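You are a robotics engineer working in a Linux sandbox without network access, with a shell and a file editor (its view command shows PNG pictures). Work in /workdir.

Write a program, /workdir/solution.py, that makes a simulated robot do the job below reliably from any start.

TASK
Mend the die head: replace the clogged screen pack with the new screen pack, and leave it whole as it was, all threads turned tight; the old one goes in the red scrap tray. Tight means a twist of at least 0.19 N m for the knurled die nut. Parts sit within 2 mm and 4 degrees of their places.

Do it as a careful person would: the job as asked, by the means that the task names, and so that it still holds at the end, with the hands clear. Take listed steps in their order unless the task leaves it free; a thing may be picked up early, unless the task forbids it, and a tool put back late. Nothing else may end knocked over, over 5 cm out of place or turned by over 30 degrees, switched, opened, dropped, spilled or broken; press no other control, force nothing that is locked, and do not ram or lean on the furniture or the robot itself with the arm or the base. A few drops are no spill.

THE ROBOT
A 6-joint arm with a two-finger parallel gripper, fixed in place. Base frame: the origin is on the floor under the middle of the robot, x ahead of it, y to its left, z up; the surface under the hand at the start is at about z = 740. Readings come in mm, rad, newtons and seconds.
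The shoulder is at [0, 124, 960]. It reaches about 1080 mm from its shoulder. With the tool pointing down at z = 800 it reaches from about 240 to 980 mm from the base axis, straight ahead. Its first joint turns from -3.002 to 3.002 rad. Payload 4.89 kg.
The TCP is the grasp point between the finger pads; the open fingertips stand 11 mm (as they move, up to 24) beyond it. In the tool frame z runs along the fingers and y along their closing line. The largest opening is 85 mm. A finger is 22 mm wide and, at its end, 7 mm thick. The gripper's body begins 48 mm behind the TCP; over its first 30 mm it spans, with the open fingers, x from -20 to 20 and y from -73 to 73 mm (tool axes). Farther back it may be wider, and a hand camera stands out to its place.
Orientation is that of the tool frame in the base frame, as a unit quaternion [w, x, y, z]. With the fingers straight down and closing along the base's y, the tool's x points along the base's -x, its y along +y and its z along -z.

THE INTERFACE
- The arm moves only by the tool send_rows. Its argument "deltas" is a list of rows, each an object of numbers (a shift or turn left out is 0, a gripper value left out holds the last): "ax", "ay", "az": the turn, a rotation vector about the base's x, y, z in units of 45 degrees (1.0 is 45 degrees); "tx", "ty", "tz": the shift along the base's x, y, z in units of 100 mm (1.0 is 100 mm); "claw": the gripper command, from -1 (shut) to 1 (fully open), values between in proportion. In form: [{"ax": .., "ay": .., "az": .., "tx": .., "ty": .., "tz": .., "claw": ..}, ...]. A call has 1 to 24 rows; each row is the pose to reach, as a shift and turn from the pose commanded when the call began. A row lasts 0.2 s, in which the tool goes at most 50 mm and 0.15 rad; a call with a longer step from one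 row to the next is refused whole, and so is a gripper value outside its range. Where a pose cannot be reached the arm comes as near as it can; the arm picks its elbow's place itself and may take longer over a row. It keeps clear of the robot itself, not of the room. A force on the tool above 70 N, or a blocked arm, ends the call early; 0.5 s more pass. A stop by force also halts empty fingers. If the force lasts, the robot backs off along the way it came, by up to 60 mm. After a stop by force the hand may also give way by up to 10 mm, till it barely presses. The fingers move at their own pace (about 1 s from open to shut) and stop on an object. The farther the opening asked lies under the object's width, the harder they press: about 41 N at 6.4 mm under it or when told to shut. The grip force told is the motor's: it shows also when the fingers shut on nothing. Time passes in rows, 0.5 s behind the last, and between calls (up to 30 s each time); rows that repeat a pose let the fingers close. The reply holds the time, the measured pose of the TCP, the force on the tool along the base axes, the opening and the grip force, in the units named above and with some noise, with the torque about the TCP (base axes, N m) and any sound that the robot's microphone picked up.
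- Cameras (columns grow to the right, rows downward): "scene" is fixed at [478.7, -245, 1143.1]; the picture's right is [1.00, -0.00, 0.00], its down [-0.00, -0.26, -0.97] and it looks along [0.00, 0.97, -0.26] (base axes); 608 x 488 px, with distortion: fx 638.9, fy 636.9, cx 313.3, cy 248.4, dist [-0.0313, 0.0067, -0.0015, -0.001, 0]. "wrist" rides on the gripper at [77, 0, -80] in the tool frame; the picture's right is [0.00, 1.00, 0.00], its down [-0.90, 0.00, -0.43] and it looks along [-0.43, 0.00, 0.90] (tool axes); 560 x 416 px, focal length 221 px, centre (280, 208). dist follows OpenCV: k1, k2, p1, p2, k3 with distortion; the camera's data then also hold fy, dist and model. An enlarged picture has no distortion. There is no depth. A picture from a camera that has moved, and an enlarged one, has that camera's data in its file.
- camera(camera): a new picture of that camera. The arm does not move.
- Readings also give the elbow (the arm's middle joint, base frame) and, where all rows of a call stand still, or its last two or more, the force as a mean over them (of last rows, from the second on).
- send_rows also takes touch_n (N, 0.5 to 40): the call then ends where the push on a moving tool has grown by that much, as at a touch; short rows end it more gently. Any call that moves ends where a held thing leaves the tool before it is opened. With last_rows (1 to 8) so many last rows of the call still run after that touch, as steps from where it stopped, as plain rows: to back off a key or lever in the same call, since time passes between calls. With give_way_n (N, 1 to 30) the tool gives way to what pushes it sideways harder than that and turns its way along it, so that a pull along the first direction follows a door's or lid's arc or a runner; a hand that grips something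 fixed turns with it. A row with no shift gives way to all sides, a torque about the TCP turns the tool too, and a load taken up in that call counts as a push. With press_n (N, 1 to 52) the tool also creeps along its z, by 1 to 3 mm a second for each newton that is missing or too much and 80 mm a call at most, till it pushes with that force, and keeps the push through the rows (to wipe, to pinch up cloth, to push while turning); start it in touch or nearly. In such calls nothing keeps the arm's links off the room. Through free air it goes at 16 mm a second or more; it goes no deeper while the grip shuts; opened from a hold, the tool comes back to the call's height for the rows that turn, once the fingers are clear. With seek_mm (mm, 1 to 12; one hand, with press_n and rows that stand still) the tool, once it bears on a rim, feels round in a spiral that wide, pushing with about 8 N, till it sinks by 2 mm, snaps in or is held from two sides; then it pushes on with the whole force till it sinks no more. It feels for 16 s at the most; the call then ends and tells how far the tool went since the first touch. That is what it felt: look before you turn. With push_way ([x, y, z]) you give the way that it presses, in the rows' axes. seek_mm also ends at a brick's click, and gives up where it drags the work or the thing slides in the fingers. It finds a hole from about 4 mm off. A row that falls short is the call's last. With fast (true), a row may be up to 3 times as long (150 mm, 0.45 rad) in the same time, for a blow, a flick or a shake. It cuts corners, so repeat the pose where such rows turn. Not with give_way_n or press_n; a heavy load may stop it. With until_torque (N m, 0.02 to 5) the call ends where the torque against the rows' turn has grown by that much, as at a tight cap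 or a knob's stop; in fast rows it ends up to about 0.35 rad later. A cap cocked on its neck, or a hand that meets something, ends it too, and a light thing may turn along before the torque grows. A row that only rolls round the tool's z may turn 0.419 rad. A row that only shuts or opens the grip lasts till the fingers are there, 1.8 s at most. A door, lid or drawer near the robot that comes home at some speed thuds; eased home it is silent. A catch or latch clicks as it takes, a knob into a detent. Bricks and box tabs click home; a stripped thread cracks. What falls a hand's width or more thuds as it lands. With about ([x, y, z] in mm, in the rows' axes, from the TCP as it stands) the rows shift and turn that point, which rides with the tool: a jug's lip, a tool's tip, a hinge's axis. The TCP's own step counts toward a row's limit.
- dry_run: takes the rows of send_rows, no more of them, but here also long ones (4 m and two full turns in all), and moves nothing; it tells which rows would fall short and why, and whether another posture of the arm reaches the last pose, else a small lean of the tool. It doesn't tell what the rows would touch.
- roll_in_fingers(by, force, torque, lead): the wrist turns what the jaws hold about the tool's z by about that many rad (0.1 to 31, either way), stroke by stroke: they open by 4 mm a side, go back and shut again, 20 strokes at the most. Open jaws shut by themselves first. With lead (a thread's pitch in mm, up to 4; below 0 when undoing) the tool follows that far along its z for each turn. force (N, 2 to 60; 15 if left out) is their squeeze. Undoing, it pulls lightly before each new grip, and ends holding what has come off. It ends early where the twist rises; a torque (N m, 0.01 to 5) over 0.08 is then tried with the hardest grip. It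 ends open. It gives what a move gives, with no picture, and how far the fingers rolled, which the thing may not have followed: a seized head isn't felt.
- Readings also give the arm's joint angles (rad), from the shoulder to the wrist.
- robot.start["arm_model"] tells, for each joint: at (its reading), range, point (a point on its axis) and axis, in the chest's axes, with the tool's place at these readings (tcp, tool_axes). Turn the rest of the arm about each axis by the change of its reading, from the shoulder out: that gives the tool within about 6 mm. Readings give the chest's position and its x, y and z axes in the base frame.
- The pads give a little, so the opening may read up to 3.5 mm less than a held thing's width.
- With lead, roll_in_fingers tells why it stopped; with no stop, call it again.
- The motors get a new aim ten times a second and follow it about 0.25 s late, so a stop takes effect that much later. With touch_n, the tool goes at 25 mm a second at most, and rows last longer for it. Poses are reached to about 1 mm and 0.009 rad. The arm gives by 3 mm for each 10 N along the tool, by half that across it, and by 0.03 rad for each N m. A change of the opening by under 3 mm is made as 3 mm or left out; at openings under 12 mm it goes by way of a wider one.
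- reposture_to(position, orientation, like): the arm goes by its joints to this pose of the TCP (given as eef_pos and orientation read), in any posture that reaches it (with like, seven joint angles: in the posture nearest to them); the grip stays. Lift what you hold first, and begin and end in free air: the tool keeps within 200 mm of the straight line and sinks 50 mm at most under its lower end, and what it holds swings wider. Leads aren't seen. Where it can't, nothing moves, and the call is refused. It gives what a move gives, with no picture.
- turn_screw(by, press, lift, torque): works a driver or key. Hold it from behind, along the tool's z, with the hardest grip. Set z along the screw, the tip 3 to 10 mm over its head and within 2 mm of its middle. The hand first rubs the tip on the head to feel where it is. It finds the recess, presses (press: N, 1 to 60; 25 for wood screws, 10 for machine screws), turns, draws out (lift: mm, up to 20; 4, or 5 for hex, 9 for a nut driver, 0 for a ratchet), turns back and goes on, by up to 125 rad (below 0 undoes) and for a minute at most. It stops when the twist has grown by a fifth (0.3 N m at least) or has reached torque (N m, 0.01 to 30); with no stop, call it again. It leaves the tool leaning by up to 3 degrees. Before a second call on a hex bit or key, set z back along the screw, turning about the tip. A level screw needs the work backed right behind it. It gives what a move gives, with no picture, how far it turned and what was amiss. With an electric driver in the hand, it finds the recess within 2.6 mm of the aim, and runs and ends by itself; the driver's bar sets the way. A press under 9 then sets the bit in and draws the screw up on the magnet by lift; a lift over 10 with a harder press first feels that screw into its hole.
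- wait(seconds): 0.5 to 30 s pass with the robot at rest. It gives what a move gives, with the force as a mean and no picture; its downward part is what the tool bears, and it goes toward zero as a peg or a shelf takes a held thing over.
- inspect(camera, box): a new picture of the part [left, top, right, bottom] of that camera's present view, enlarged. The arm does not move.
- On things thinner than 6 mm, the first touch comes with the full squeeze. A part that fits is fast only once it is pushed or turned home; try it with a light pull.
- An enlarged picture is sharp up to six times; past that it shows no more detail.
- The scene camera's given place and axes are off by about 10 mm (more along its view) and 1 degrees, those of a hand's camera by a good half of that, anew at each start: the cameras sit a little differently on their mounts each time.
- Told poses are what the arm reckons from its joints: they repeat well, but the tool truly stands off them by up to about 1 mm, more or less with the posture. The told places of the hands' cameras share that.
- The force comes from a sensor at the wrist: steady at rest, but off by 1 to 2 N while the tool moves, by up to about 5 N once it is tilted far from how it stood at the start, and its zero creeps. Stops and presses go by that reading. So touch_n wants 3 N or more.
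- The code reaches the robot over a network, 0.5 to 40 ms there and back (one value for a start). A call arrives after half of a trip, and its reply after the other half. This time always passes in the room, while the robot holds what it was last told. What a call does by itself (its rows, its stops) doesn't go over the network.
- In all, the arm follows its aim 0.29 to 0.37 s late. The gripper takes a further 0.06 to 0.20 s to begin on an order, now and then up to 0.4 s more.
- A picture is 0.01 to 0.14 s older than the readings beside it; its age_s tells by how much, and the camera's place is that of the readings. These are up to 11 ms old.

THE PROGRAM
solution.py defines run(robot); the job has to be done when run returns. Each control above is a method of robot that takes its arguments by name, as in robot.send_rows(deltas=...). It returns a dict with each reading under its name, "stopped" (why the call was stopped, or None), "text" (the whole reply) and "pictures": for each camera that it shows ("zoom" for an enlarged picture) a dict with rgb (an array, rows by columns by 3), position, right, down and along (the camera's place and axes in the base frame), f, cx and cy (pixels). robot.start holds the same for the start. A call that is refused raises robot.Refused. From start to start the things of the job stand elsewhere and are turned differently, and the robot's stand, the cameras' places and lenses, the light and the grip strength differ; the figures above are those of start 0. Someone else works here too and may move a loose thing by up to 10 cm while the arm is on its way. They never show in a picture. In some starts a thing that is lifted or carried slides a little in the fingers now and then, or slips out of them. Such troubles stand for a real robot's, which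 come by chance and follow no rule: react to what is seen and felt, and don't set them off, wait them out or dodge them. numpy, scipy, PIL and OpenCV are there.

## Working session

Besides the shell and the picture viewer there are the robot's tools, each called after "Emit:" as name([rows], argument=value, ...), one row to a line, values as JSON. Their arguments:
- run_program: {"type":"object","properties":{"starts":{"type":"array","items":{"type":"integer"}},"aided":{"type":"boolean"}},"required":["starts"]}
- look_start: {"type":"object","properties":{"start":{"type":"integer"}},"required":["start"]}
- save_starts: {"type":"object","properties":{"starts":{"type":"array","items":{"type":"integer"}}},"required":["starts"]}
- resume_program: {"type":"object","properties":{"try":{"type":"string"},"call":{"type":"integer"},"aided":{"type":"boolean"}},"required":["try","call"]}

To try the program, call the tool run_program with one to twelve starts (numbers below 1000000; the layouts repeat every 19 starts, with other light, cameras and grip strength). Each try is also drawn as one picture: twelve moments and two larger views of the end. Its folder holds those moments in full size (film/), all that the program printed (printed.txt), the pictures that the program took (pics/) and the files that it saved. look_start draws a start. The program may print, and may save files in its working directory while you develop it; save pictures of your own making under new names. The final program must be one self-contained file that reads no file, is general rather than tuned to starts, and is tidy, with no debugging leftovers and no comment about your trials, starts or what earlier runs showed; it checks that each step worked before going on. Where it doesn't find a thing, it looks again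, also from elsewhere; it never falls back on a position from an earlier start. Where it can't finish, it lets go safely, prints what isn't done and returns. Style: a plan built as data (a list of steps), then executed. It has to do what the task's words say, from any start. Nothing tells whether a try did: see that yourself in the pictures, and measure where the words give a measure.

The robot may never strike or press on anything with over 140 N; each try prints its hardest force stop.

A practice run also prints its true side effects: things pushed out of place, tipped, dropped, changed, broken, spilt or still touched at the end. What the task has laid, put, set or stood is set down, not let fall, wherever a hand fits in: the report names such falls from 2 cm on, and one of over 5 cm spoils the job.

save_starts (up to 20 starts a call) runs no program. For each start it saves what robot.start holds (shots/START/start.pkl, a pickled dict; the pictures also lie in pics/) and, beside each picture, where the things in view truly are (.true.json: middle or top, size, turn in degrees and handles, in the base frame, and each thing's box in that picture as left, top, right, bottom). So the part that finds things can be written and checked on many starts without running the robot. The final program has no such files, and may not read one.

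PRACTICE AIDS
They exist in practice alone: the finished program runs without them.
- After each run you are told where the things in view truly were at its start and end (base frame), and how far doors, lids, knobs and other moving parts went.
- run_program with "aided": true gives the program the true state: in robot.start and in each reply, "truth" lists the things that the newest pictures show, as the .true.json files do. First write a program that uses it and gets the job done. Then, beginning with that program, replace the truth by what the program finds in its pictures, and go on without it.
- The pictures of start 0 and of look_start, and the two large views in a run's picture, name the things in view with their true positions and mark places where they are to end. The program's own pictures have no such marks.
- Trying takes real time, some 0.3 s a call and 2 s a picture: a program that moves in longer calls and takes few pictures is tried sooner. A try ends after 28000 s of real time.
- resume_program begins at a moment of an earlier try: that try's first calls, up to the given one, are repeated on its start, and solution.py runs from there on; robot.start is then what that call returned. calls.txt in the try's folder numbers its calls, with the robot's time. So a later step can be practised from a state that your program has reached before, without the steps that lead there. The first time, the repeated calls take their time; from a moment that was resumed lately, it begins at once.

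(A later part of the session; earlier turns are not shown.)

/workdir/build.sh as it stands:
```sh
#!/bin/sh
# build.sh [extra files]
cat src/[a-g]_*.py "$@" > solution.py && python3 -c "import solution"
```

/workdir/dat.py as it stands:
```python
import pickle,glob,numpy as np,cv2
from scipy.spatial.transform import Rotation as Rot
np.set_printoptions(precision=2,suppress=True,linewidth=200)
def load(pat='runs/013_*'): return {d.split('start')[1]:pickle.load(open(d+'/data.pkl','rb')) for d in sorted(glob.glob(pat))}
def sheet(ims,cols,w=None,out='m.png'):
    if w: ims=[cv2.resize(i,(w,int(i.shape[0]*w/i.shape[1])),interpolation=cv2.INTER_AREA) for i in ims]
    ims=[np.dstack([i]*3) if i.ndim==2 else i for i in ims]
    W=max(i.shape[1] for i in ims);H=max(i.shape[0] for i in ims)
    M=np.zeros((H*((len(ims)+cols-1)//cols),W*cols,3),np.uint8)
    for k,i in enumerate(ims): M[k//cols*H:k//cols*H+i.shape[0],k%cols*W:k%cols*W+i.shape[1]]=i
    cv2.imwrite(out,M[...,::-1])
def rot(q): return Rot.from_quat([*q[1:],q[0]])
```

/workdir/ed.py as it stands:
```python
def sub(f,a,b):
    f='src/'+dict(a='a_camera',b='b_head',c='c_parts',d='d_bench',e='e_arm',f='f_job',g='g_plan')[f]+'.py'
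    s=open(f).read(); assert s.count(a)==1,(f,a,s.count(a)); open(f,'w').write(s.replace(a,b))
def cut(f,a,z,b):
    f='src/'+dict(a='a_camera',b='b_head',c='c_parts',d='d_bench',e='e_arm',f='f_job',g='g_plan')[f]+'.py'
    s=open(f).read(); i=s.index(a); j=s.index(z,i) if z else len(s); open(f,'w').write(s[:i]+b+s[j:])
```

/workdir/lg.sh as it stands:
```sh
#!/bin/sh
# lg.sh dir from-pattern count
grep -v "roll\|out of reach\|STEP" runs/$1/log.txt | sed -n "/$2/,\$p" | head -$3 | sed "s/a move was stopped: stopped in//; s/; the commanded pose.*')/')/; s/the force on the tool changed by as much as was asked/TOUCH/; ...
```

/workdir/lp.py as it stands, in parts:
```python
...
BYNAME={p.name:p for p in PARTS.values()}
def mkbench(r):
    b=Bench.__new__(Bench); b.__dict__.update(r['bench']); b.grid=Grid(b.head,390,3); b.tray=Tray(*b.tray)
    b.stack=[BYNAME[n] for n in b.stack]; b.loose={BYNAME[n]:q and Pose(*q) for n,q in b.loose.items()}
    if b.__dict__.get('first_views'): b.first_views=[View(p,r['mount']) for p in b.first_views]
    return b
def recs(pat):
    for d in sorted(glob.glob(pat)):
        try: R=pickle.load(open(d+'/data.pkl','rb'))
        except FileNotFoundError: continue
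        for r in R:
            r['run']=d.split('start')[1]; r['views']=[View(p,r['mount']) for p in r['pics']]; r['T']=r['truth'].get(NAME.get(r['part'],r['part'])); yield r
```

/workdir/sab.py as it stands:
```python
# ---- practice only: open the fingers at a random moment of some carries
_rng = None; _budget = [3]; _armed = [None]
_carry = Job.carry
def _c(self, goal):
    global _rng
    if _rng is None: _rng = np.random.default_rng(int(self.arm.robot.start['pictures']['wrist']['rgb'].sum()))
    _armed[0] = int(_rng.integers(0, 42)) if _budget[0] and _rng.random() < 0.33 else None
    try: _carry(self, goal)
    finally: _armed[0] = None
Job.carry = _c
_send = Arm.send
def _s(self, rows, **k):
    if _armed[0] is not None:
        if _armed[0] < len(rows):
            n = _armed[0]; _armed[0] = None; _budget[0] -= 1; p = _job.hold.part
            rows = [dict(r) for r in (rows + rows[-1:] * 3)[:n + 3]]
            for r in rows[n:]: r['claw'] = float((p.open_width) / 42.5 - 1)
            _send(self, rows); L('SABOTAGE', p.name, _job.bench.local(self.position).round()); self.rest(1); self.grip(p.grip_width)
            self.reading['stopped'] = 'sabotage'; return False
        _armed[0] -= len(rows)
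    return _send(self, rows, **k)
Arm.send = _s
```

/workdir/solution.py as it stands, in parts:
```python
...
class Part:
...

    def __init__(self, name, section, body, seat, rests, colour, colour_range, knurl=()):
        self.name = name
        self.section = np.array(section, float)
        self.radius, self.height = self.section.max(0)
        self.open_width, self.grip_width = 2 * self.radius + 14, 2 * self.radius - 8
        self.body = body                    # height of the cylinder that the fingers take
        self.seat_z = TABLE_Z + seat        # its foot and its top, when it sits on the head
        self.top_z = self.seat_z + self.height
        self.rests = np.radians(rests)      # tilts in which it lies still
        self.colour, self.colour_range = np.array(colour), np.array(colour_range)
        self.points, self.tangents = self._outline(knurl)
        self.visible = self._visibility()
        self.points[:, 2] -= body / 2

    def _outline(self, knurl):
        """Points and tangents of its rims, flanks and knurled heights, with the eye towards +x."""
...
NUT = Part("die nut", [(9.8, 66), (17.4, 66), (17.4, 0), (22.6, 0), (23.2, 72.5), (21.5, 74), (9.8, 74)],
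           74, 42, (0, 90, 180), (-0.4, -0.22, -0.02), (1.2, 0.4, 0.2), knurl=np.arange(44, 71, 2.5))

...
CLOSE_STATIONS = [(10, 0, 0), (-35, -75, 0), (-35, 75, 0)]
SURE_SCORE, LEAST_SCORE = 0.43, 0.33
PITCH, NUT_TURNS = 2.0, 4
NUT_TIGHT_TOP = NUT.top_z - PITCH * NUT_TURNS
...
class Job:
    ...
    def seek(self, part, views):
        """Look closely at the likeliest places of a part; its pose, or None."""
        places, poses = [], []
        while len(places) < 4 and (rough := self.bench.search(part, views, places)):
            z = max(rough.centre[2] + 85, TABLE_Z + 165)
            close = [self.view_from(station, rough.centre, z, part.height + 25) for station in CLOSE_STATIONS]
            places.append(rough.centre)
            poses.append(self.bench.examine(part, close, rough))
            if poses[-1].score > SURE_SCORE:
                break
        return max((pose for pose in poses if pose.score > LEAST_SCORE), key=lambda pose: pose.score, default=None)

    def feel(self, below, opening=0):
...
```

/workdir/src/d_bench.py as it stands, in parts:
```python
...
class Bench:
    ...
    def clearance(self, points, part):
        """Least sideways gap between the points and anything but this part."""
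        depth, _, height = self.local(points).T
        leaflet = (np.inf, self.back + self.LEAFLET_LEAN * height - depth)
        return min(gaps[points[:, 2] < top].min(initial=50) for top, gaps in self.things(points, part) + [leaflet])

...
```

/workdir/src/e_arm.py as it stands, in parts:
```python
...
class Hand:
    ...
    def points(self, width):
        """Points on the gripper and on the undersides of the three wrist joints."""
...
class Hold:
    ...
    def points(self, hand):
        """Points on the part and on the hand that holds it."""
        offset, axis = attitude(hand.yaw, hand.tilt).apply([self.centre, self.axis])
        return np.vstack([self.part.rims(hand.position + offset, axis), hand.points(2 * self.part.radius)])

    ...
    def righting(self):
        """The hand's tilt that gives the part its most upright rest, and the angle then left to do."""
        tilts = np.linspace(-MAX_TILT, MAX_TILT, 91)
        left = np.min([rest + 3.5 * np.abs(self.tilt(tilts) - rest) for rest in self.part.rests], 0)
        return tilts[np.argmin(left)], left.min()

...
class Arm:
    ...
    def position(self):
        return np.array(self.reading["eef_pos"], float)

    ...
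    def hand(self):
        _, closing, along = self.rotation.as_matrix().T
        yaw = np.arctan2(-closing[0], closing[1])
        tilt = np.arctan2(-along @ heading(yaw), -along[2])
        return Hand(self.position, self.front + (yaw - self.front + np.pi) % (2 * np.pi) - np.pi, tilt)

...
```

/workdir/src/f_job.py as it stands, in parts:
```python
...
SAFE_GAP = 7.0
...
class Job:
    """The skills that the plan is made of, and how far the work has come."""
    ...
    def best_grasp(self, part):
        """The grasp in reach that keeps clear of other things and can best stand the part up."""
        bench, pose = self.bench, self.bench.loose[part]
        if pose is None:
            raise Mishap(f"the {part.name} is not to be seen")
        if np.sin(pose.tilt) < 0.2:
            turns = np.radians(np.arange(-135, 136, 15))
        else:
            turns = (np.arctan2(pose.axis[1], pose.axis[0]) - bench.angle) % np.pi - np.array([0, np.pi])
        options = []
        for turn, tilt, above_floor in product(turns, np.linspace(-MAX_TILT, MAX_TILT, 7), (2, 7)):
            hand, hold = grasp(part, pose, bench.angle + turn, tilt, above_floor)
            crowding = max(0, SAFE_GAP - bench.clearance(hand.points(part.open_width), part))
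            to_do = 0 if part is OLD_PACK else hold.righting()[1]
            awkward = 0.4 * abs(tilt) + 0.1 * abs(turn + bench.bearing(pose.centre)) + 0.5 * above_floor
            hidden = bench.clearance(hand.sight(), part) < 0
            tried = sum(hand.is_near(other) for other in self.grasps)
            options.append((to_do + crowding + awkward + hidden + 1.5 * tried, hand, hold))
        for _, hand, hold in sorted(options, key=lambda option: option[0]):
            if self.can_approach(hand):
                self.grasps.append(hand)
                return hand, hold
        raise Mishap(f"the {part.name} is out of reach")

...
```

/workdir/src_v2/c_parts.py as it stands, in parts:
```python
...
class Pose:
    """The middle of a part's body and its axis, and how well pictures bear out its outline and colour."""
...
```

View /workdir/runs/025_start4024/film.png

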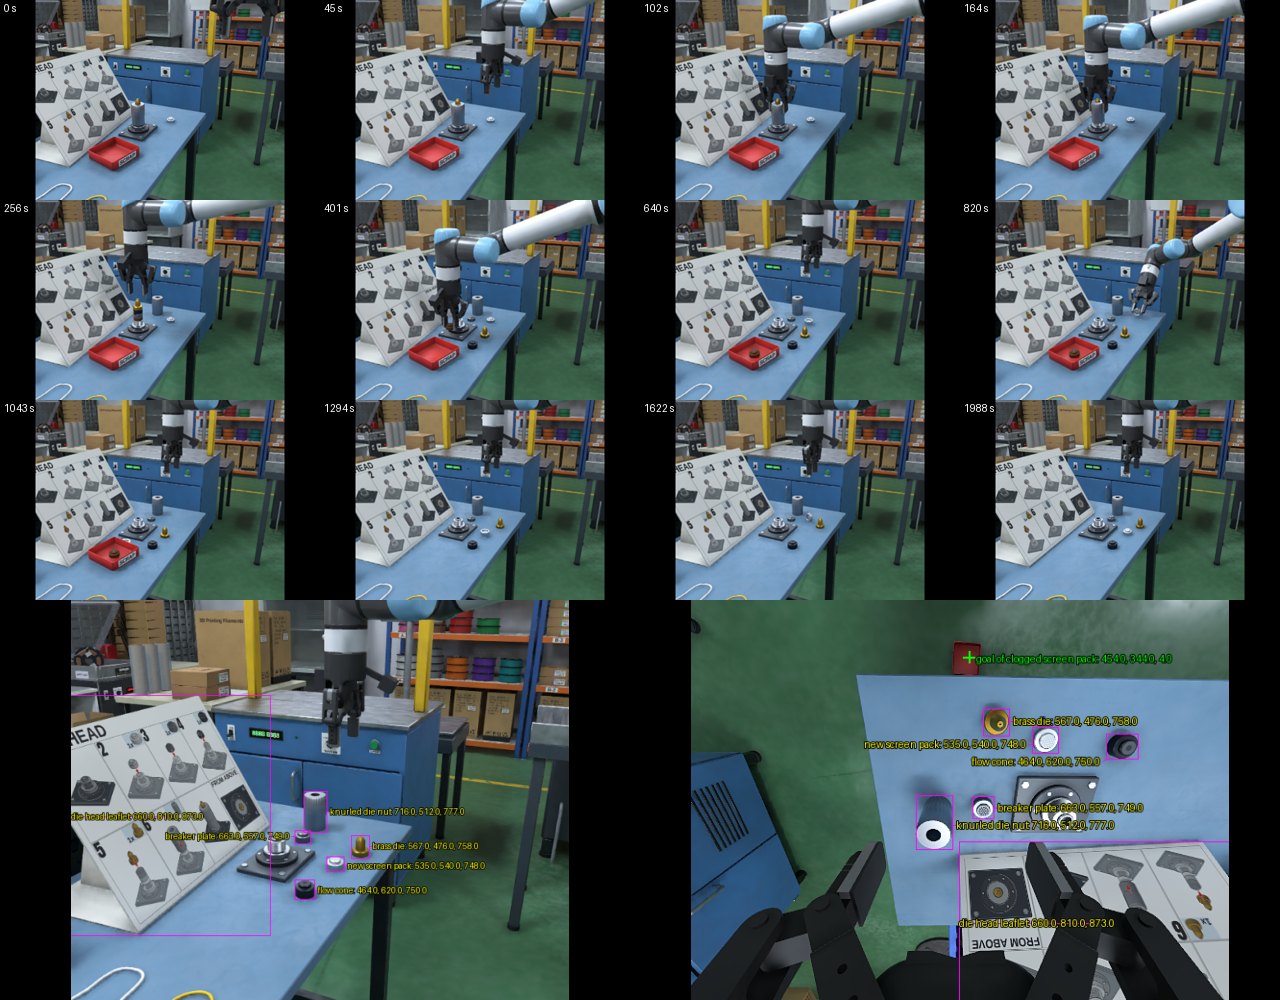

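```bash
cd /workdir; cat > t19.py <<'E'
from lp import *
for f in sorted(glob.glob('src/[e-f]_*.py')): exec(compile(open(f).read(),f,'exec'))
for r in recs('runs/02[25]_*'):
    if r['kind']!='examine' or r['out'][2]<.36: continue
    b=mkbench(r); p=BYNAME[r['part']]; q=Pose(*r['out'][:2]); b.loose[p]=q
    j=Job.__new__(Job); j.bench=b; j.grasps=[]; j.can_approach=lambda h:True
    h,hold=j.best_grasp(p)
    print(r['run'],round(r['t']),p.name[:7],'tilt %.0f'%np.degrees(q.tilt),'yaw %.0f tilt %.0f z %.0f'%(np.degrees(h.yaw),np.degrees(h.tilt),h.position[2]),'gaps %.1f %.1f'%tuple(b.clearance(h.points(w),p) for w in (p.open_width,2*p.radius)),'todo %.2f'%hold.righting()[1])
E
export OMP_NUM_THREADS=1; python3 t19.py > /tmp/g0
python3 - <<'E'
from ed import *
sub('f','''            crowding = max(0, SAFE_GAP - bench.clearance(hand.points(part.open_width), part))
''','''            swept = np.vstack([hand.points(width) for width in (part.open_width, 2 * part.radius)])
            crowding = max(0, SAFE_GAP - bench.clearance(swept, part))
''')
E
python3 t19.py > /tmp/g1; wc -l /tmp/g0; diff /tmp/g0 /tmp/g1; echo; awk '$(NF-2)<4' /tmp/g1
```

```text
98 /tmp/g0
43c43
< 4022 663 clogged tilt 180 yaw 15 tilt 0 z 771 gaps 8.5 -4.2 todo 2.43
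---
> 4022 663 clogged tilt 180 yaw 0 tilt -15 z 773 gaps 9.7 7.5 todo 2.43
70c70
< 4024 1050 new scr tilt 180 yaw 30 tilt -45 z 767 gaps 4.2 -1.3 todo 1.57
---
> 4024 1050 new scr tilt 180 yaw -60 tilt 0 z 769 gaps 3.0 3.3 todo 2.43

4018 729 breaker tilt 108 yaw 27 tilt -45 z 770 gaps -23.5 -23.1 todo 1.13
4018 800 breaker tilt 63 yaw 224 tilt 45 z 767 gaps -13.6 -15.3 todo 1.58
4018 904 breaker tilt 66 yaw 44 tilt -45 z 767 gaps -12.5 -14.2 todo 1.60
4018 942 breaker tilt 119 yaw 224 tilt 45 z 769 gaps -17.2 -18.9 todo 1.60
4018 1048 breaker tilt 78 yaw 224 tilt 45 z 773 gaps -5.6 -7.3 todo 1.57
4018 1122 breaker tilt 118 yaw 225 tilt 45 z 773 gaps -13.0 -14.8 todo 1.60
4018 1159 breaker tilt 66 yaw 44 tilt -45 z 768 gaps -11.9 -13.5 todo 1.59
4018 1351 breaker tilt 62 yaw 45 tilt -45 z 773 gaps -19.8 -21.6 todo 1.58
4015 316 die nut tilt 90 yaw -53 tilt 30 z 777 gaps -17.8 -11.8 todo 1.57
4015 351 die nut tilt 90 yaw -53 tilt 15 z 779 gaps -17.7 -11.6 todo 1.57
4015 421 die nut tilt 90 yaw -53 tilt 15 z 778 gaps -18.7 -12.6 todo 1.59
4018 324 die nut tilt 90 yaw -30 tilt -45 z 775 gaps -18.0 -12.3 todo 0.00
4018 358 die nut tilt 90 yaw -31 tilt -45 z 775 gaps -19.0 -13.3 todo 0.00
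4018 393 die nut tilt 90 yaw -31 tilt -45 z 775 gaps -19.2 -13.5 todo 0.00
4018 428 die nut tilt 90 yaw -31 tilt -45 z 775 gaps -19.4 -13.6 todo 0.00
4018 637 brass d tilt 111 yaw -14 tilt -45 z 769 gaps -17.1 -12.3 todo 1.94
4024 1050 new scr tilt 180 yaw -60 tilt 0 z 769 gaps 3.0 3.3 todo 2.43
4024 1549 new scr tilt 117 yaw 30 tilt -45 z 767 gaps -1.6 -1.6 todo 1.58
4027 481 breaker tilt 18 yaw -3 tilt 15 z 769 gaps -0.8 1.4 todo 0.00
4029 1112 die nut tilt 90 yaw -65 tilt 15 z 779 gaps -10.8 -5.3 todo 1.57
```

```bash
cd /workdir; ./build.sh dev.py sab.py
```

```text
(no output)
```

Emit:
run_program(starts=[4024,4030,4031,4032,4033,4034,4035,4036], aided=true)

```text
start 4024: the program ran to its end; ended at 1864 s after 1049 calls; force stops 0; side effects: none; picture: runs/026_start4024/film.png
truly, at the start (base frame, mm): new screen pack middle [625.0, 491.0, 748.0], turned 23.0 degrees; brass die middle [584.0, 632.0, 848.0], turned -45.0 degrees; knurled die nut middle [584.0, 632.0, 811.0], turned -45.0 degrees; die scrap top [449.0, 745.0, 744.0], turned -58.0 degrees
truly, at the end (base frame, mm): brass die middle [585.0, 632.0, 848.0], turned -45.0 degrees; knurled die nut middle [584.0, 632.0, 811.0], turned 119.0 degrees; clogged screen pack middle [450.0, 745.0, 752.0], turned -59.0 degrees; die scrap top [449.0, 745.0, 744.0], turned -58.0 degrees; red scrap tray middle [449.0, 745.0, 755.0], turned -58.0 degrees; die head leaflet middle [660.0, 810.0, 873.0], turned -41.0 degrees
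seat the new screen pack: a move was stopped: sabotage
seat the new screen pack: a move was stopped: sabotage
seat the breaker plate: a move was stopped: sabotage
nut tightened to 0.50 N m
done: the die head is whole, with the new screen pack in it

start 4030: the program ran to its end; ended at 1229 s after 723 calls; force stops 0; side effects: none; picture: runs/026_start4030/film.png
truly, at the start (base frame, mm): new screen pack middle [688.0, 587.0, 748.0], turned -77.0 degrees; brass die middle [620.0, 667.0, 848.0], turned -45.0 degrees; knurled die nut middle [620.0, 667.0, 811.0], turned -45.0 degrees; die scrap top [473.0, 733.0, 744.0], turned -31.0 degrees; red scrap tray middle [473.0, 733.0, 755.0], turned -31.0 degrees
truly, at the end (base frame, mm): new screen pack middle [620.0, 667.0, 796.0], turned 133.0 degrees; brass die middle [620.0, 667.0, 848.0], turned -46.0 degrees; knurled die nut middle [620.0, 667.0, 811.0], turned 148.0 degrees; clogged screen pack middle [472.0, 732.0, 752.0], turned -31.0 degrees; die scrap top [473.0, 733.0, 744.0], turned -31.0 degrees; red scrap tray middle [473.0, 733.0, 755.0], turned -31.0 degrees; die head leaflet middle [769.0, 757.0, 873.0], turned -46.0 degrees
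take off the die nut: a move was stopped: sabotage
take off the breaker plate: a move was stopped: sabotage
nut tightened to 0.43 N m
done: the die head is whole, with the new screen pack in it

start 4031: the program ran to its end; ended at 1567 s after 946 calls; force stops 0; side effects: none; picture: runs/026_start4031/film.png
truly, at the start (base frame, mm): new screen pack middle [553.0, 707.0, 748.0], turned 125.0 degrees; brass die middle [655.0, 632.0, 848.0], turned -45.0 degrees; knurled die nut middle [655.0, 632.0, 811.0], turned -45.0 degrees
truly, at the end (base frame, mm): brass die middle [655.0, 632.0, 848.0], turned -45.0 degrees; knurled die nut middle [655.0, 632.0, 811.0], turned 127.0 degrees; clogged screen pack middle [469.0, 765.0, 753.0], turned 41.0 degrees; die scrap top [468.0, 769.0, 744.0], turned -59.0 degrees; die head leaflet middle [793.0, 761.0, 873.0], turned -42.0 degrees; red scrap tray middle [468.0, 769.0, 755.0], turned -59.0 degrees
put the clogged screen pack in the scrap tray: a move was stopped: sabotage
seat the new screen pack: a move was stopped: sabotage
seat the breaker plate: a move was stopped: sabotage
nut tightened to 0.45 N m
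done: the die head is whole, with the new screen pack in it

start 4032: the program ran to its end; ended at 2022 s after 1206 calls; force stops 0; side effects: none; picture: runs/026_start4032/film.png
truly, at the start (base frame, mm): new screen pack middle [728.0, 494.0, 748.0], turned 27.0 degrees; brass die middle [690.0, 596.0, 848.0], turned -45.0 degrees; knurled die nut middle [690.0, 596.0, 811.0], turned -45.0 degrees; die scrap top [549.0, 685.0, 744.0], turned -74.0 degrees
truly, at the end (base frame, mm): brass die middle [691.0, 596.0, 848.0], turned 90.0 degrees; knurled die nut middle [690.0, 596.0, 811.0], turned 118.0 degrees; clogged screen pack middle [531.0, 685.0, 752.0], turned -84.0 degrees; die scrap top [530.0, 686.0, 744.0], turned -84.0 degrees; red scrap tray middle [530.0, 686.0, 755.0], turned -84.0 degrees; die head leaflet middle [843.0, 708.0, 873.0], turned -47.0 degrees
take off the brass die: a move was stopped: sabotage
have the loose parts found and standing: a move was stopped: stopped in row 4: the held thing left the tool; the commanded pose is now the measured one
take off the flow cone: a move was stopped: sabotage
seat the breaker plate: a move was stopped: sabotage
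seat the breaker plate: the breaker plate is no longer where it was seen
nut tightened to 0.59 N m
done: the die head is whole, with the new screen pack in it

start 4033: the program ran to its end; ended at 2353 s after 1230 calls; force stops 2, the hardest at 74 N; side effects: die cone on the floor; picture: runs/026_start4033/film.png
truly, at the start (base frame, mm): new screen pack middle [518.0, 652.0, 748.0], turned 0.0 degrees; brass die middle [620.0, 597.0, 848.0], turned -45.0 degrees; knurled die nut middle [620.0, 597.0, 811.0], turned -45.0 degrees
truly, at the end (base frame, mm): new screen pack middle [620.0, 597.0, 796.0], turned -15.0 degrees; breaker plate middle [620.0, 597.0, 810.0], turned -59.0 degrees; brass die middle [535.0, 729.0, 758.0], turned -21.0 degrees; knurled die nut middle [716.0, 504.0, 777.0], turned -42.0 degrees; clogged screen pack middle [420.0, 761.0, 752.0], turned -57.0 degrees; die scrap top [421.0, 761.0, 744.0], turned -56.0 degrees; die head leaflet middle [765.0, 706.0, 873.0], turned -48.0 degrees; red scrap tray middle [421.0, 761.0, 755.0], turned -56.0 degrees
take off the brass die: a move was stopped: sabotage
have the loose parts found and standing: a move was stopped: stopped in row 13: the force on the tool changed by as much as was asked; the commanded pose now lies on the row's line, as far along as the tool got
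have the loose parts found and standing: a move was stopped: sabotage
seat the flow cone: a move was stopped: sabotage
have the loose parts found and standing: the flow cone is not in the fingers
have the loose parts found and standing: the flow cone is not in the fingers
have the loose parts found and standing: a move was stopped: stopped in row 3: the force on the tool passed its limit at 74 N (the readings are from after the stop); the commanded pose is now the measured one
have the loose parts found and standing: the flow cone is askew between the fingers
have the loose parts found and standing: the flow cone is not in the fingers
have the loose parts found and standing: a move was stopped: stopped in row 2: the force on the tool passed its limit at 73 N (the readings are from after the stop); the commanded pose is now the measured one
have the loose parts found and standing: the flow cone is not in the fingers
have the loose parts found and standing: the flow cone is not in the fingers
NOT DONE: have the loose parts found and standing; seat the flow cone; seat the brass die; seat the die nut; tighten the die nut; look the work over with the hand clear

start 4034: the program ran to its end; ended at 2654 s after 1352 calls; force stops 0; side effects: die cone on the floor; picture: runs/026_start4034/film.png
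truly, at the start (base frame, mm): new screen pack middle [591.0, 489.0, 748.0], turned 60.0 degrees; brass die middle [620.0, 596.0, 848.0], turned -45.0 degrees; knurled die nut middle [620.0, 596.0, 811.0], turned -45.0 degrees; die scrap top [468.0, 651.0, 744.0], turned -29.0 degrees
truly, at the end (base frame, mm): new screen pack middle [535.0, 538.0, 748.0], turned 31.0 degrees; breaker plate middle [620.0, 596.0, 810.0], turned -45.0 degrees; brass die middle [589.0, 485.0, 758.0], turned 63.0 degrees; knurled die nut middle [716.0, 504.0, 777.0], turned -44.0 degrees; clogged screen pack middle [620.0, 596.0, 796.0], turned -45.0 degrees; die scrap top [439.0, 667.0, 744.0], turned -6.0 degrees; red scrap tray middle [439.0, 667.0, 755.0], turned -6.0 degrees; yellow sensor lead middle [240.0, 853.0, 743.0]; white sensor lead middle [314.0, 927.0, 743.0]; die head leaflet middle [758.0, 703.0, 873.0], turned -42.0 degrees
take off the brass die: a move was stopped: sabotage
take off the flow cone: a move was stopped: stopped in row 6: the held thing left the tool; the commanded pose is now the measured one
have the loose parts found and standing: a move was stopped: sabotage
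have the loose parts found and standing: the flow cone is not to be seen
have the loose parts found and standing: the flow cone is not to be seen
have the loose parts found and standing: the flow cone is not to be seen
have the loose parts found and standing: the flow cone is not to be seen
have the loose parts found and standing: the flow cone is not to be seen
have the loose parts found and standing: the flow cone is not to be seen
have the loose parts found and standing: the flow cone is not to be seen
have the loose parts found and standing: the flow cone is not to be seen
NOT DONE: have the loose parts found and standing; take off the breaker plate; put the clogged screen pack in the scrap tray; seat the new screen pack; seat the breaker plate; seat the flow cone; seat the brass die; seat the die nut; tighten the die nut; look the work over with the hand clear

start 4035: the program ran to its end; ended at 1693 s after 935 calls; force stops 0; side effects: none; picture: runs/026_start4035/film.png
truly, at the start (base frame, mm): new screen pack middle [712.0, 484.0, 748.0], turned 1.0 degrees; brass die middle [690.0, 596.0, 848.0], turned -45.0 degrees; knurled die nut middle [690.0, 596.0, 811.0], turned -45.0 degrees; die scrap top [552.0, 694.0, 744.0], turned -58.0 degrees
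truly, at the end (base frame, mm): brass die middle [691.0, 596.0, 848.0], turned -40.0 degrees; knurled die nut middle [690.0, 596.0, 811.0], turned 135.0 degrees; clogged screen pack middle [552.0, 695.0, 752.0], turned -58.0 degrees; die scrap top [551.0, 696.0, 744.0], turned -56.0 degrees; die head leaflet middle [821.0, 697.0, 873.0], turned -49.0 degrees; red scrap tray middle [551.0, 696.0, 755.0], turned -56.0 degrees
take off the die nut: a move was stopped: sabotage
take off the breaker plate: a move was stopped: sabotage
seat the breaker plate: a move was stopped: sabotage
have the loose parts found and standing: a move was stopped: stopped in row 5: the held thing left the tool; the commanded pose is now the measured one
nut tightened to 0.76 N m
done: the die head is whole, with the new screen pack in it

start 4036: the program ran to its end; ended at 1368 s after 828 calls; force stops 0; side effects: none; picture: runs/026_start4036/film.png
truly, at the start (base frame, mm): new screen pack middle [649.0, 565.0, 748.0], turned -84.0 degrees; brass die middle [549.0, 667.0, 848.0], turned -45.0 degrees; knurled die nut middle [549.0, 667.0, 811.0], turned -45.0 degrees
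truly, at the end (base frame, mm): brass die middle [549.0, 668.0, 848.0], turned -87.0 degrees; knurled die nut middle [549.0, 667.0, 811.0], turned 150.0 degrees; clogged screen pack middle [391.0, 804.0, 752.0], turned -30.0 degrees; die scrap top [392.0, 804.0, 744.0], turned -31.0 degrees; die head leaflet middle [713.0, 772.0, 873.0], turned -43.0 degrees; red scrap tray middle [392.0, 804.0, 755.0], turned -31.0 degrees
take off the breaker plate: a move was stopped: sabotage
seat the brass die: a move was stopped: sabotage
have the loose parts found and standing: a move was stopped: sabotage
nut tightened to 0.57 N m
done: the die head is whole, with the new screen pack in it
```

```bash
cd /workdir; ./lg.sh 026_start4033 "SABOTAGE flow" 34 175; echo; ./lg.sh 026_start4034 "held thing" 16 175
```

```text
 729.0 SABOTAGE flow cone [-42. 32. 49.]
 729.0 heard thud, thud
 732.0 MISHAP ('a move was stopped: sabotage') Hand([567.9 589.4 789.4] 8 -0) w 23.7 ['seat', 'set_down', '_lower', 'lower', '_c', 'carry', 'move']
 760.7 feel (886.00) -> 819.00
 781.1 search (flow cone ()) -> Pose([763.4 506.7 753. ] tilt 180 az 0 s 0.20*1.00)
 793.2 examine (flow cone Pose([763.4 506.7 753. ] tilt 180 az 0 s 0.20*1.00)) -> Pose([779.6 527.1 755.7] tilt 139 az -135 s 0.18*0.37)
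 793.2 search (flow cone  -> Pose([460.4 695.7 755.7] tilt 139 az -60 s 0.17*1.00)
 820.8 examine (flow cone Pose([460.4 695.7 755.7] tilt 139 az -60 s 0.17*1.00)) -> Pose([439.5 699.4 756. ] tilt 90 az -57 s 0.22*0.41)
 820.8 search (flow cone  -> Pose([607.4 542.7 763.7] tilt 139 az -100 s 0.17*1.00)
 851.8 examine (flow cone Pose([607.4 542.7 763.7] tilt 139 az -100 s 0.17*1.00)) -> Pose([586.8 563.9 757.9] tilt 118 az -136 s 0.35*0.95)
 851.8 search (flow cone  -> Pose([739.4 533.7 753. ] tilt 180 az 0 s 0.16*1.00)
 884.1 examine (flow cone Pose([739.4 533.7 753. ] tilt 180 az 0 s 0.16*1.00)) -> Pose([715.6 542.8 765.2] tilt 89 az -90 s 0.13*0.45)
 900.9 confirm flow cone s 0.41
 900.9 best_grasp (flow cone) -> (Hand([580.2 557.6 773.8] 44 -30) Hold([-0. 0. 18.3] [ 1. -0. -0.03]))
 912.4 MISHAP ('the flow cone is not in the fingers') Hand([578.3 556.7 774.2] 44 -30) w 22.8 ['stand_up', 'take_off', 'take', 'check_hold']
 945.2 feel (886.00) -> 819.10
 965.5 search (flow cone ()) -> Pose([763.4 506.7 753. ] tilt 180 az 0 s 0.20*1.00)
 980.2 examine (flow cone Pose([763.4 506.7 753. ] tilt 180 az 0 s 0.20*1.00)) -> Pose([778.5 527.6 755.7] tilt 139 az -140 s 0.19*0.36)
 980.2 search (flow cone  -> Pose([607.4 542.7 764. ] tilt 90 az 40 s 0.19*1.00)
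1008.2 examine (flow cone Pose([607.4 542.7 764. ] tilt 90 az 40 s 0.19*1.00)) -> Pose([585.1 560.2 755.9] tilt 65 az 46 s 0.36*0.95)
1008.2 search (flow cone  -> Pose([739.4 533.7 748. ] tilt 0 az 0 s 0.18*1.00)
1039.1 examine (flow cone Pose([739.4 533.7 748. ] tilt 0 az 0 s 0.18*1.00)) -> Pose([720.2 540.7 765.3] tilt 99 az 92 s 0.13*0.46)
1039.1 search (flow cone  -> Pose([589.4 608.7 773.7] tilt 139 az 160 s 0.17*1.00)
1065.2 examine (flow cone Pose([589.4 608.7 773.7] tilt 139 az 160 s 0.17*1.00)) -> Pose([574. 582.8 758.4] tilt 72 az 40 s 0.29*0.86)
1085.3 confirm flow cone s 0.35
1085.3 best_grasp (flow cone) -> (Hand([585.1 560.2 774.2] 46 0) Hold([-0. 0. 18.3] [-0.91 0. -0.42]))
1094.2 lastlook flow cone shift [-2.38 2.43 0. ] s 0.22
1100.5 MISHAP ('the flow cone is not in the fingers') Hand([581. 559.9 774.3] 46 -0) w 24.4 ['stand_up', 'take_off', 'take', 'check_hold']
1131.9 feel (886.00) -> 819.10
1152.5 search (flow cone ()) -> Pose([763.4 506.7 753. ] tilt 180 az 0 s 0.20*1.00)
1164.9 examine (flow cone Pose([763.4 506.7 753. ] tilt 180 az 0 s 0.20*1.00)) -> Pose([783. 523.1 755.7] tilt 139 az -139 s 0.18*0.36)
1164.9 search (flow cone  -> Pose([607.4 542.7 764. ] tilt 90 az 40 s 0.18*1.00)
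1191.2 examine (flow cone Pose([607.4 542.7 764. ] tilt 90 az 40 s 0.18*1.00)) -> Pose([589.1 561.4 756.2] tilt 115 az -135 s 0.36*0.93)
1191.2 search (flow cone  -> Pose([739.4 533.7 753. ] tilt 180 az 0 s 0.18*1.00)

 506.8 MISHAP (' row 6: the held thing left the tool') Hand([582.3 633.9 854.5] -45 -0) w 24.1 ['take_off', 'park', '_lower', 'lower', '_c', 'carry', 'move']
 539.4 feel (886.00) -> 818.90
 560.0 search (flow cone ()) -> Pose([407.4 839.2 753. ] tilt 180 az 0 s 0.81*1.00)
 574.6 examine (flow cone Pose([407.4 839.2 753. ] tilt 180 az 0 s 0.81*1.00)) -> Pose([407.8 841.2 753. ] tilt 180 az 1 s 0.63*0.77)
 595.5 best_grasp (flow cone) -> (Hand([414.3 830. 767. ] -60 45) Hold([-0.7 -0. 19. ] [-0.71 0. 0.71]))
 614.5 parking ((-0.79 -0.79 0.79)) -> ([653.43 431.23 740. ] Hand([643.5 441.1 768.9] -45 -45))
 635.4 lower flow cone Hand([643.5 441.1 768.9] -45 -45) off [0.67 0.63 0.06] True
 659.9 search (flow cone ()) -> Pose([659.4 437.2 756. ] tilt 90 az -40 s 0.75*1.00)
 671.5 examine (flow cone Pose([659.4 437.2 756. ] tilt 90 az -40 s 0.75*1.00)) -> Pose([657.6 436.1 756. ] tilt 90 az -44 s 0.60*1.00)
 692.6 best_grasp (flow cone) -> (Hand([667. 427.2 768.9] 136 -45) Hold([ 0. 0. 18.3] [ 0.71 -0. -0.71]))
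 711.0 parking ((0.79)) -> ([734.43 440.23 740. ] Hand([743.6 431.1 765. ] -45 45))
 712.8 heard thud
 718.2 SABOTAGE flow cone [ -42. -193. 74.]
 718.2 heard thud, thud
 721.2 MISHAP ('a move was stopped: sabotage') Hand([727.4 430.2 814.5] -6 26) w 24.1 ['stand_up', 'take_off', 'park', '_lower', 'lower', '_c', 'carry', 'move']
 752.9 feel (886.00) -> 819.00
```

```bash
cd /workdir; grep -B4 "passed its limit" runs/026_start4033/log.txt | sed "s/a move was stopped.*N (the.*one')/FORCE/" | cut -c1-190; python3 - <<'E'
import glob,re,collections
D=collections.defaultdict(list)
for f in sorted(glob.glob('runs/02[256]_*/log.txt')):
    for l in open(f):
        m=re.match(r' *([\d.]+) examine \((.*?) \(.*-> Pose\(\[(.*?)\] tilt (\d+).* s ([\d.]+)\*([\d.]+)',l)
        if m:
            s=float(m[5])*float(m[6]); D[m[2]].append((round(s,2),f[5:18].replace('_start',':'),round(float(m[1])),int(m[4])))
for k,v in D.items():
    print(k,len(v),[x for x in sorted(v) if .30<x[0]<.5 and x[1] not in('022:4018',) and not(x[1]=='026:4033' and x[2]>780) and not(k=='die nut' and x[0]>.40)])
print(sorted(x[0] for x in D['die nut']))
print(sorted(x[0] for x in D['flow cone'] if x[1][:3]=='026' and x[1][4:] in('4033','4034') and x[2]>780)[-12:])
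E
```

```text
1219.1 search (flow cone (    ) ([763.45 506.73 753.  ] [607.45 542.73 764.  ] [739.45 533.73 753.  ])) -> Pose([601.4 623.7 773.7] tilt 139 az 120 s 0.17*1.00)
1242.2 examine (flow cone (  ) Pose([601.4 623.7 773.7] tilt 139 az 120 s 0.17*1.00)) -> Pose([584.3 601.1 769.1] tilt 116 az 154 s 0.19*0.76)
1266.2 best_grasp (flow cone) -> (Hand([589.1 561.4 774.5] 45 0) Hold([ 0.   0.  18.3] [0.91 0.   0.42]))
1278.3 lastlook flow cone shift [5.41 1.53 0.  ] s 0.22
1292.0 MISHAP Mishap('FORCE Hand([587.  563.6 776.5] 45 2) w 24.8 ['stand_up', 'take_off', 'take', 'move']
--
1882.6 search (flow cone (    ) ([763.45 506.73 753.  ] [604.45 545.73 764.  ] [739.45 533.73 753.  ])) -> Pose([592.4 614.7 773.7] tilt 139 az 140 s 0.16*1.00)
1907.8 examine (flow cone (  ) Pose([592.4 614.7 773.7] tilt 139 az 140 s 0.16*1.00)) -> Pose([575.1 603.3 763.2] tilt 97 az 165 s 0.16*0.62)
1907.8 best_grasp (flow cone) -> (Hand([588.7 562.9 774.6] 45 0) Hold([ 0.  -0.  18.3] [ 0.88 -0.    0.48]))
1935.8 lastlook flow cone shift [5.48 0.6  0.  ] s 0.23
1949.1 MISHAP Mishap('FORCE Hand([586.7 563.5 776.4] 45 2) w 23.9 ['stand_up', 'take_off', 'take', 'move']
new screen pack 49 [(0.31, '025:4024', 1441, 64), (0.34, '025:4024', 748, 117), (0.36, '026:4024', 532, 117), (0.36, '026:4024', 675, 116), (0.38, '025:4024', 1549, 117), (0.47, '025:4024', 784, 90), (0.49, '025:4024', 1478, 90)]
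brass die 27 [(0.45, '022:4016', 319, 111), (0.45, '022:4016', 408, 111), (0.45, '026:4033', 328, 111), (0.46, '026:4032', 326, 111), (0.49, '025:4018', 637, 111), (0.49, '026:4032', 419, 111), (0.49, '026:4032', 500, 111)]
die nut 121 [(0.36, '025:4015', 672, 90), (0.37, '022:4013', 921, 90), (0.37, '025:4015', 599, 89), (0.39, '022:4013', 955, 90), (0.39, '022:4013', 1381, 90), (0.4, '025:4015', 316, 90), (0.4, '025:4015', 351, 90), (0.4, '025:4015', 565, 90)]
clogged screen pack 6 [(0.44, '026:4031', 446, 164), (0.46, '022:4016', 687, 180)]
flow cone 110 [(0.49, '026:4034', 575, 180)]
breaker plate 50 [(0.49, '022:4021', 764, 89), (0.49, '026:4031', 1023, 90)]
[0.1, 0.11, 0.12, 0.12, 0.12, 0.12, 0.12, 0.12, 0.12, 0.12, 0.12, 0.12, 0.12, 0.12, 0.12, 0.12, 0.12, 0.12, 0.12, 0.13, 0.13, 0.13, 0.13, 0.13, 0.13, 0.13, 0.13, 0.13, 0.13, 0.13, 0.13, 0.13, 0.13, 0.13, 0.14, 0.14, 0.14, 0.14, 0.14, 0.14, 0.14, 0.15, 0.15, 0.15, 0.16, 0.16, 0.16, 0.16, 0.16, 0.16, 0.16, 0.16, 0.16, 0.16, 0.16, 0.16, 0.16, 0.16, 0.16, 0.16, 0.17, 0.17, 0.17, 0.17, 0.17, 0.17, 0.17, 0.17, 0.17, 0.17, 0.17, 0.17, 0.17, 0.17, 0.17, 0.17, 0.17, 0.17, 0.17, 0.17, 0.18, 0.18, 0.18, 0.18, 0.18, 0.18, 0.18, 0.18, 0.19, 0.19, 0.19, 0.19, 0.2, 0.21, 0.21, 0.36, 0.37, 0.37, 0.39, 0.39, 0.4, 0.4, 0.4, 0.41, 0.41, 0.42, 0.42, 0.42, 0.43, 0.43, 0.43, 0.43, 0.44, 0.44, 0.46, 0.47, 0.47, 0.48, 0.48, 0.49, 0.5]
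[0.21, 0.22, 0.25, 0.3, 0.33, 0.33, 0.34, 0.34, 0.34, 0.34, 0.35, 0.35]
```

```bash
cd /workdir; python3 - <<'E'
from ed import *
sub('c','colour, colour_range, knurl=()):','colour, colour_range, least_score=0.4, knurl=()):')
sub('c','''        self.points, self.tangents = self._outline(knurl)
''','''        self.least_score = least_score      # of a close look that counts as finding it
        self.points, self.tangents = self._outline(knurl)
''')
sub('c','(1.2, 0.4, 0.2), knurl=','(1.2, 0.4, 0.2), least_score=0.3, knurl=')
sub('f','SURE_SCORE, LEAST_SCORE = 0.43, 0.33\n','')
sub('f','''            if poses[-1].score > SURE_SCORE:
                break
        return max((pose for pose in poses if pose.score > LEAST_SCORE), key=lambda pose: pose.score, default=None)
''','''            if poses[-1].score > part.least_score + 0.06:
                break
        found = [pose for pose in poses if pose.score > part.least_score]
        return max(found, key=lambda pose: pose.score, default=None)
''')
E
./build.sh; awk 'length>120{print FILENAME": "FNR": "length}' solution.py; grep -n "SURE_SCORE\|LEAST_SCORE\|open(\|pickle\|truth\|sabot" solution.py; grep -n "#" solution.py | cut -c1-150; rm -rf src_v3; cp -r src src_v3; md5sum solution.py
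```

```text
43:# ------------------------------------------------------------------- pictures
132:# ------------------------------------------------------ the tray and the head
144:    HALF, WALL = 55.0, 53.5         # from its middle to the outside and to the middle of a wall
270:# ------------------------------------------------------------------ the parts
283:        self.body = body                    # height of the cylinder that the fingers take
284:        self.seat_z = TABLE_Z + seat        # its foot and its top, when it sits on the head
286:        self.rests = np.radians(rests)      # tilts in which it lies still
288:        self.least_score = least_score      # of a close look that counts as finding it
465:# ------------------------------------------------------------------ the bench
477:        self.axes = level_axes(angle)                   # away from the robot, to the left, up
479:        self.loose = {NEW_PACK: None}                   # a part's pose, or None while it is astray
488:                               for offset in (-105, -90, -75, 75, 90, 105)])        # the leaflet's foot
490:        self.gate = np.copysign(np.pi / 2, side[self.top].mean())       # bearing of the table's long run
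638:# -------------------------------------------------------------------- the arm
753:        self.front = 0.0                # yaws are kept within half a turn of this
798:            if turn[2] * (hand.yaw - here.yaw) < -1:        # past half a turn
869:# -------------------------------------------------------------------- the job
872:CALIBRATION_VIEWS = [(0, 230, 25), (75, 220, 25), (-75, 220, 25), (0, 170, 0),      # turn, height, step ahead
874:SEARCH_STATIONS = [(-65, 0, 0), (-65, 150, 0), (10, 90, -90), (10, -90, 90), (-65, -150, 0)]   # ahead, left, turn
878:NUT_FEELER = 28             # opening at which the fingertips pass the die and meet the nut
883:HEADROOM = 38               # of the empty hand's TCP over the tallest thing
893:        self.level = None           # by how much the arm reads heights too high
894:        self.grasps = []            # those tried since a part was last lifted
898:    # ---- getting about
946:    # ---- looking and feeling
1029:    # ---- taking and setting down
1137:    # ---- the nut
1175:    # ---- the steps
1267:    # ---- after a mishap
1314:# ------------------------------------------------------------------- the plan
282faa51153625537f57dcc8cec3605c  solution.py
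```

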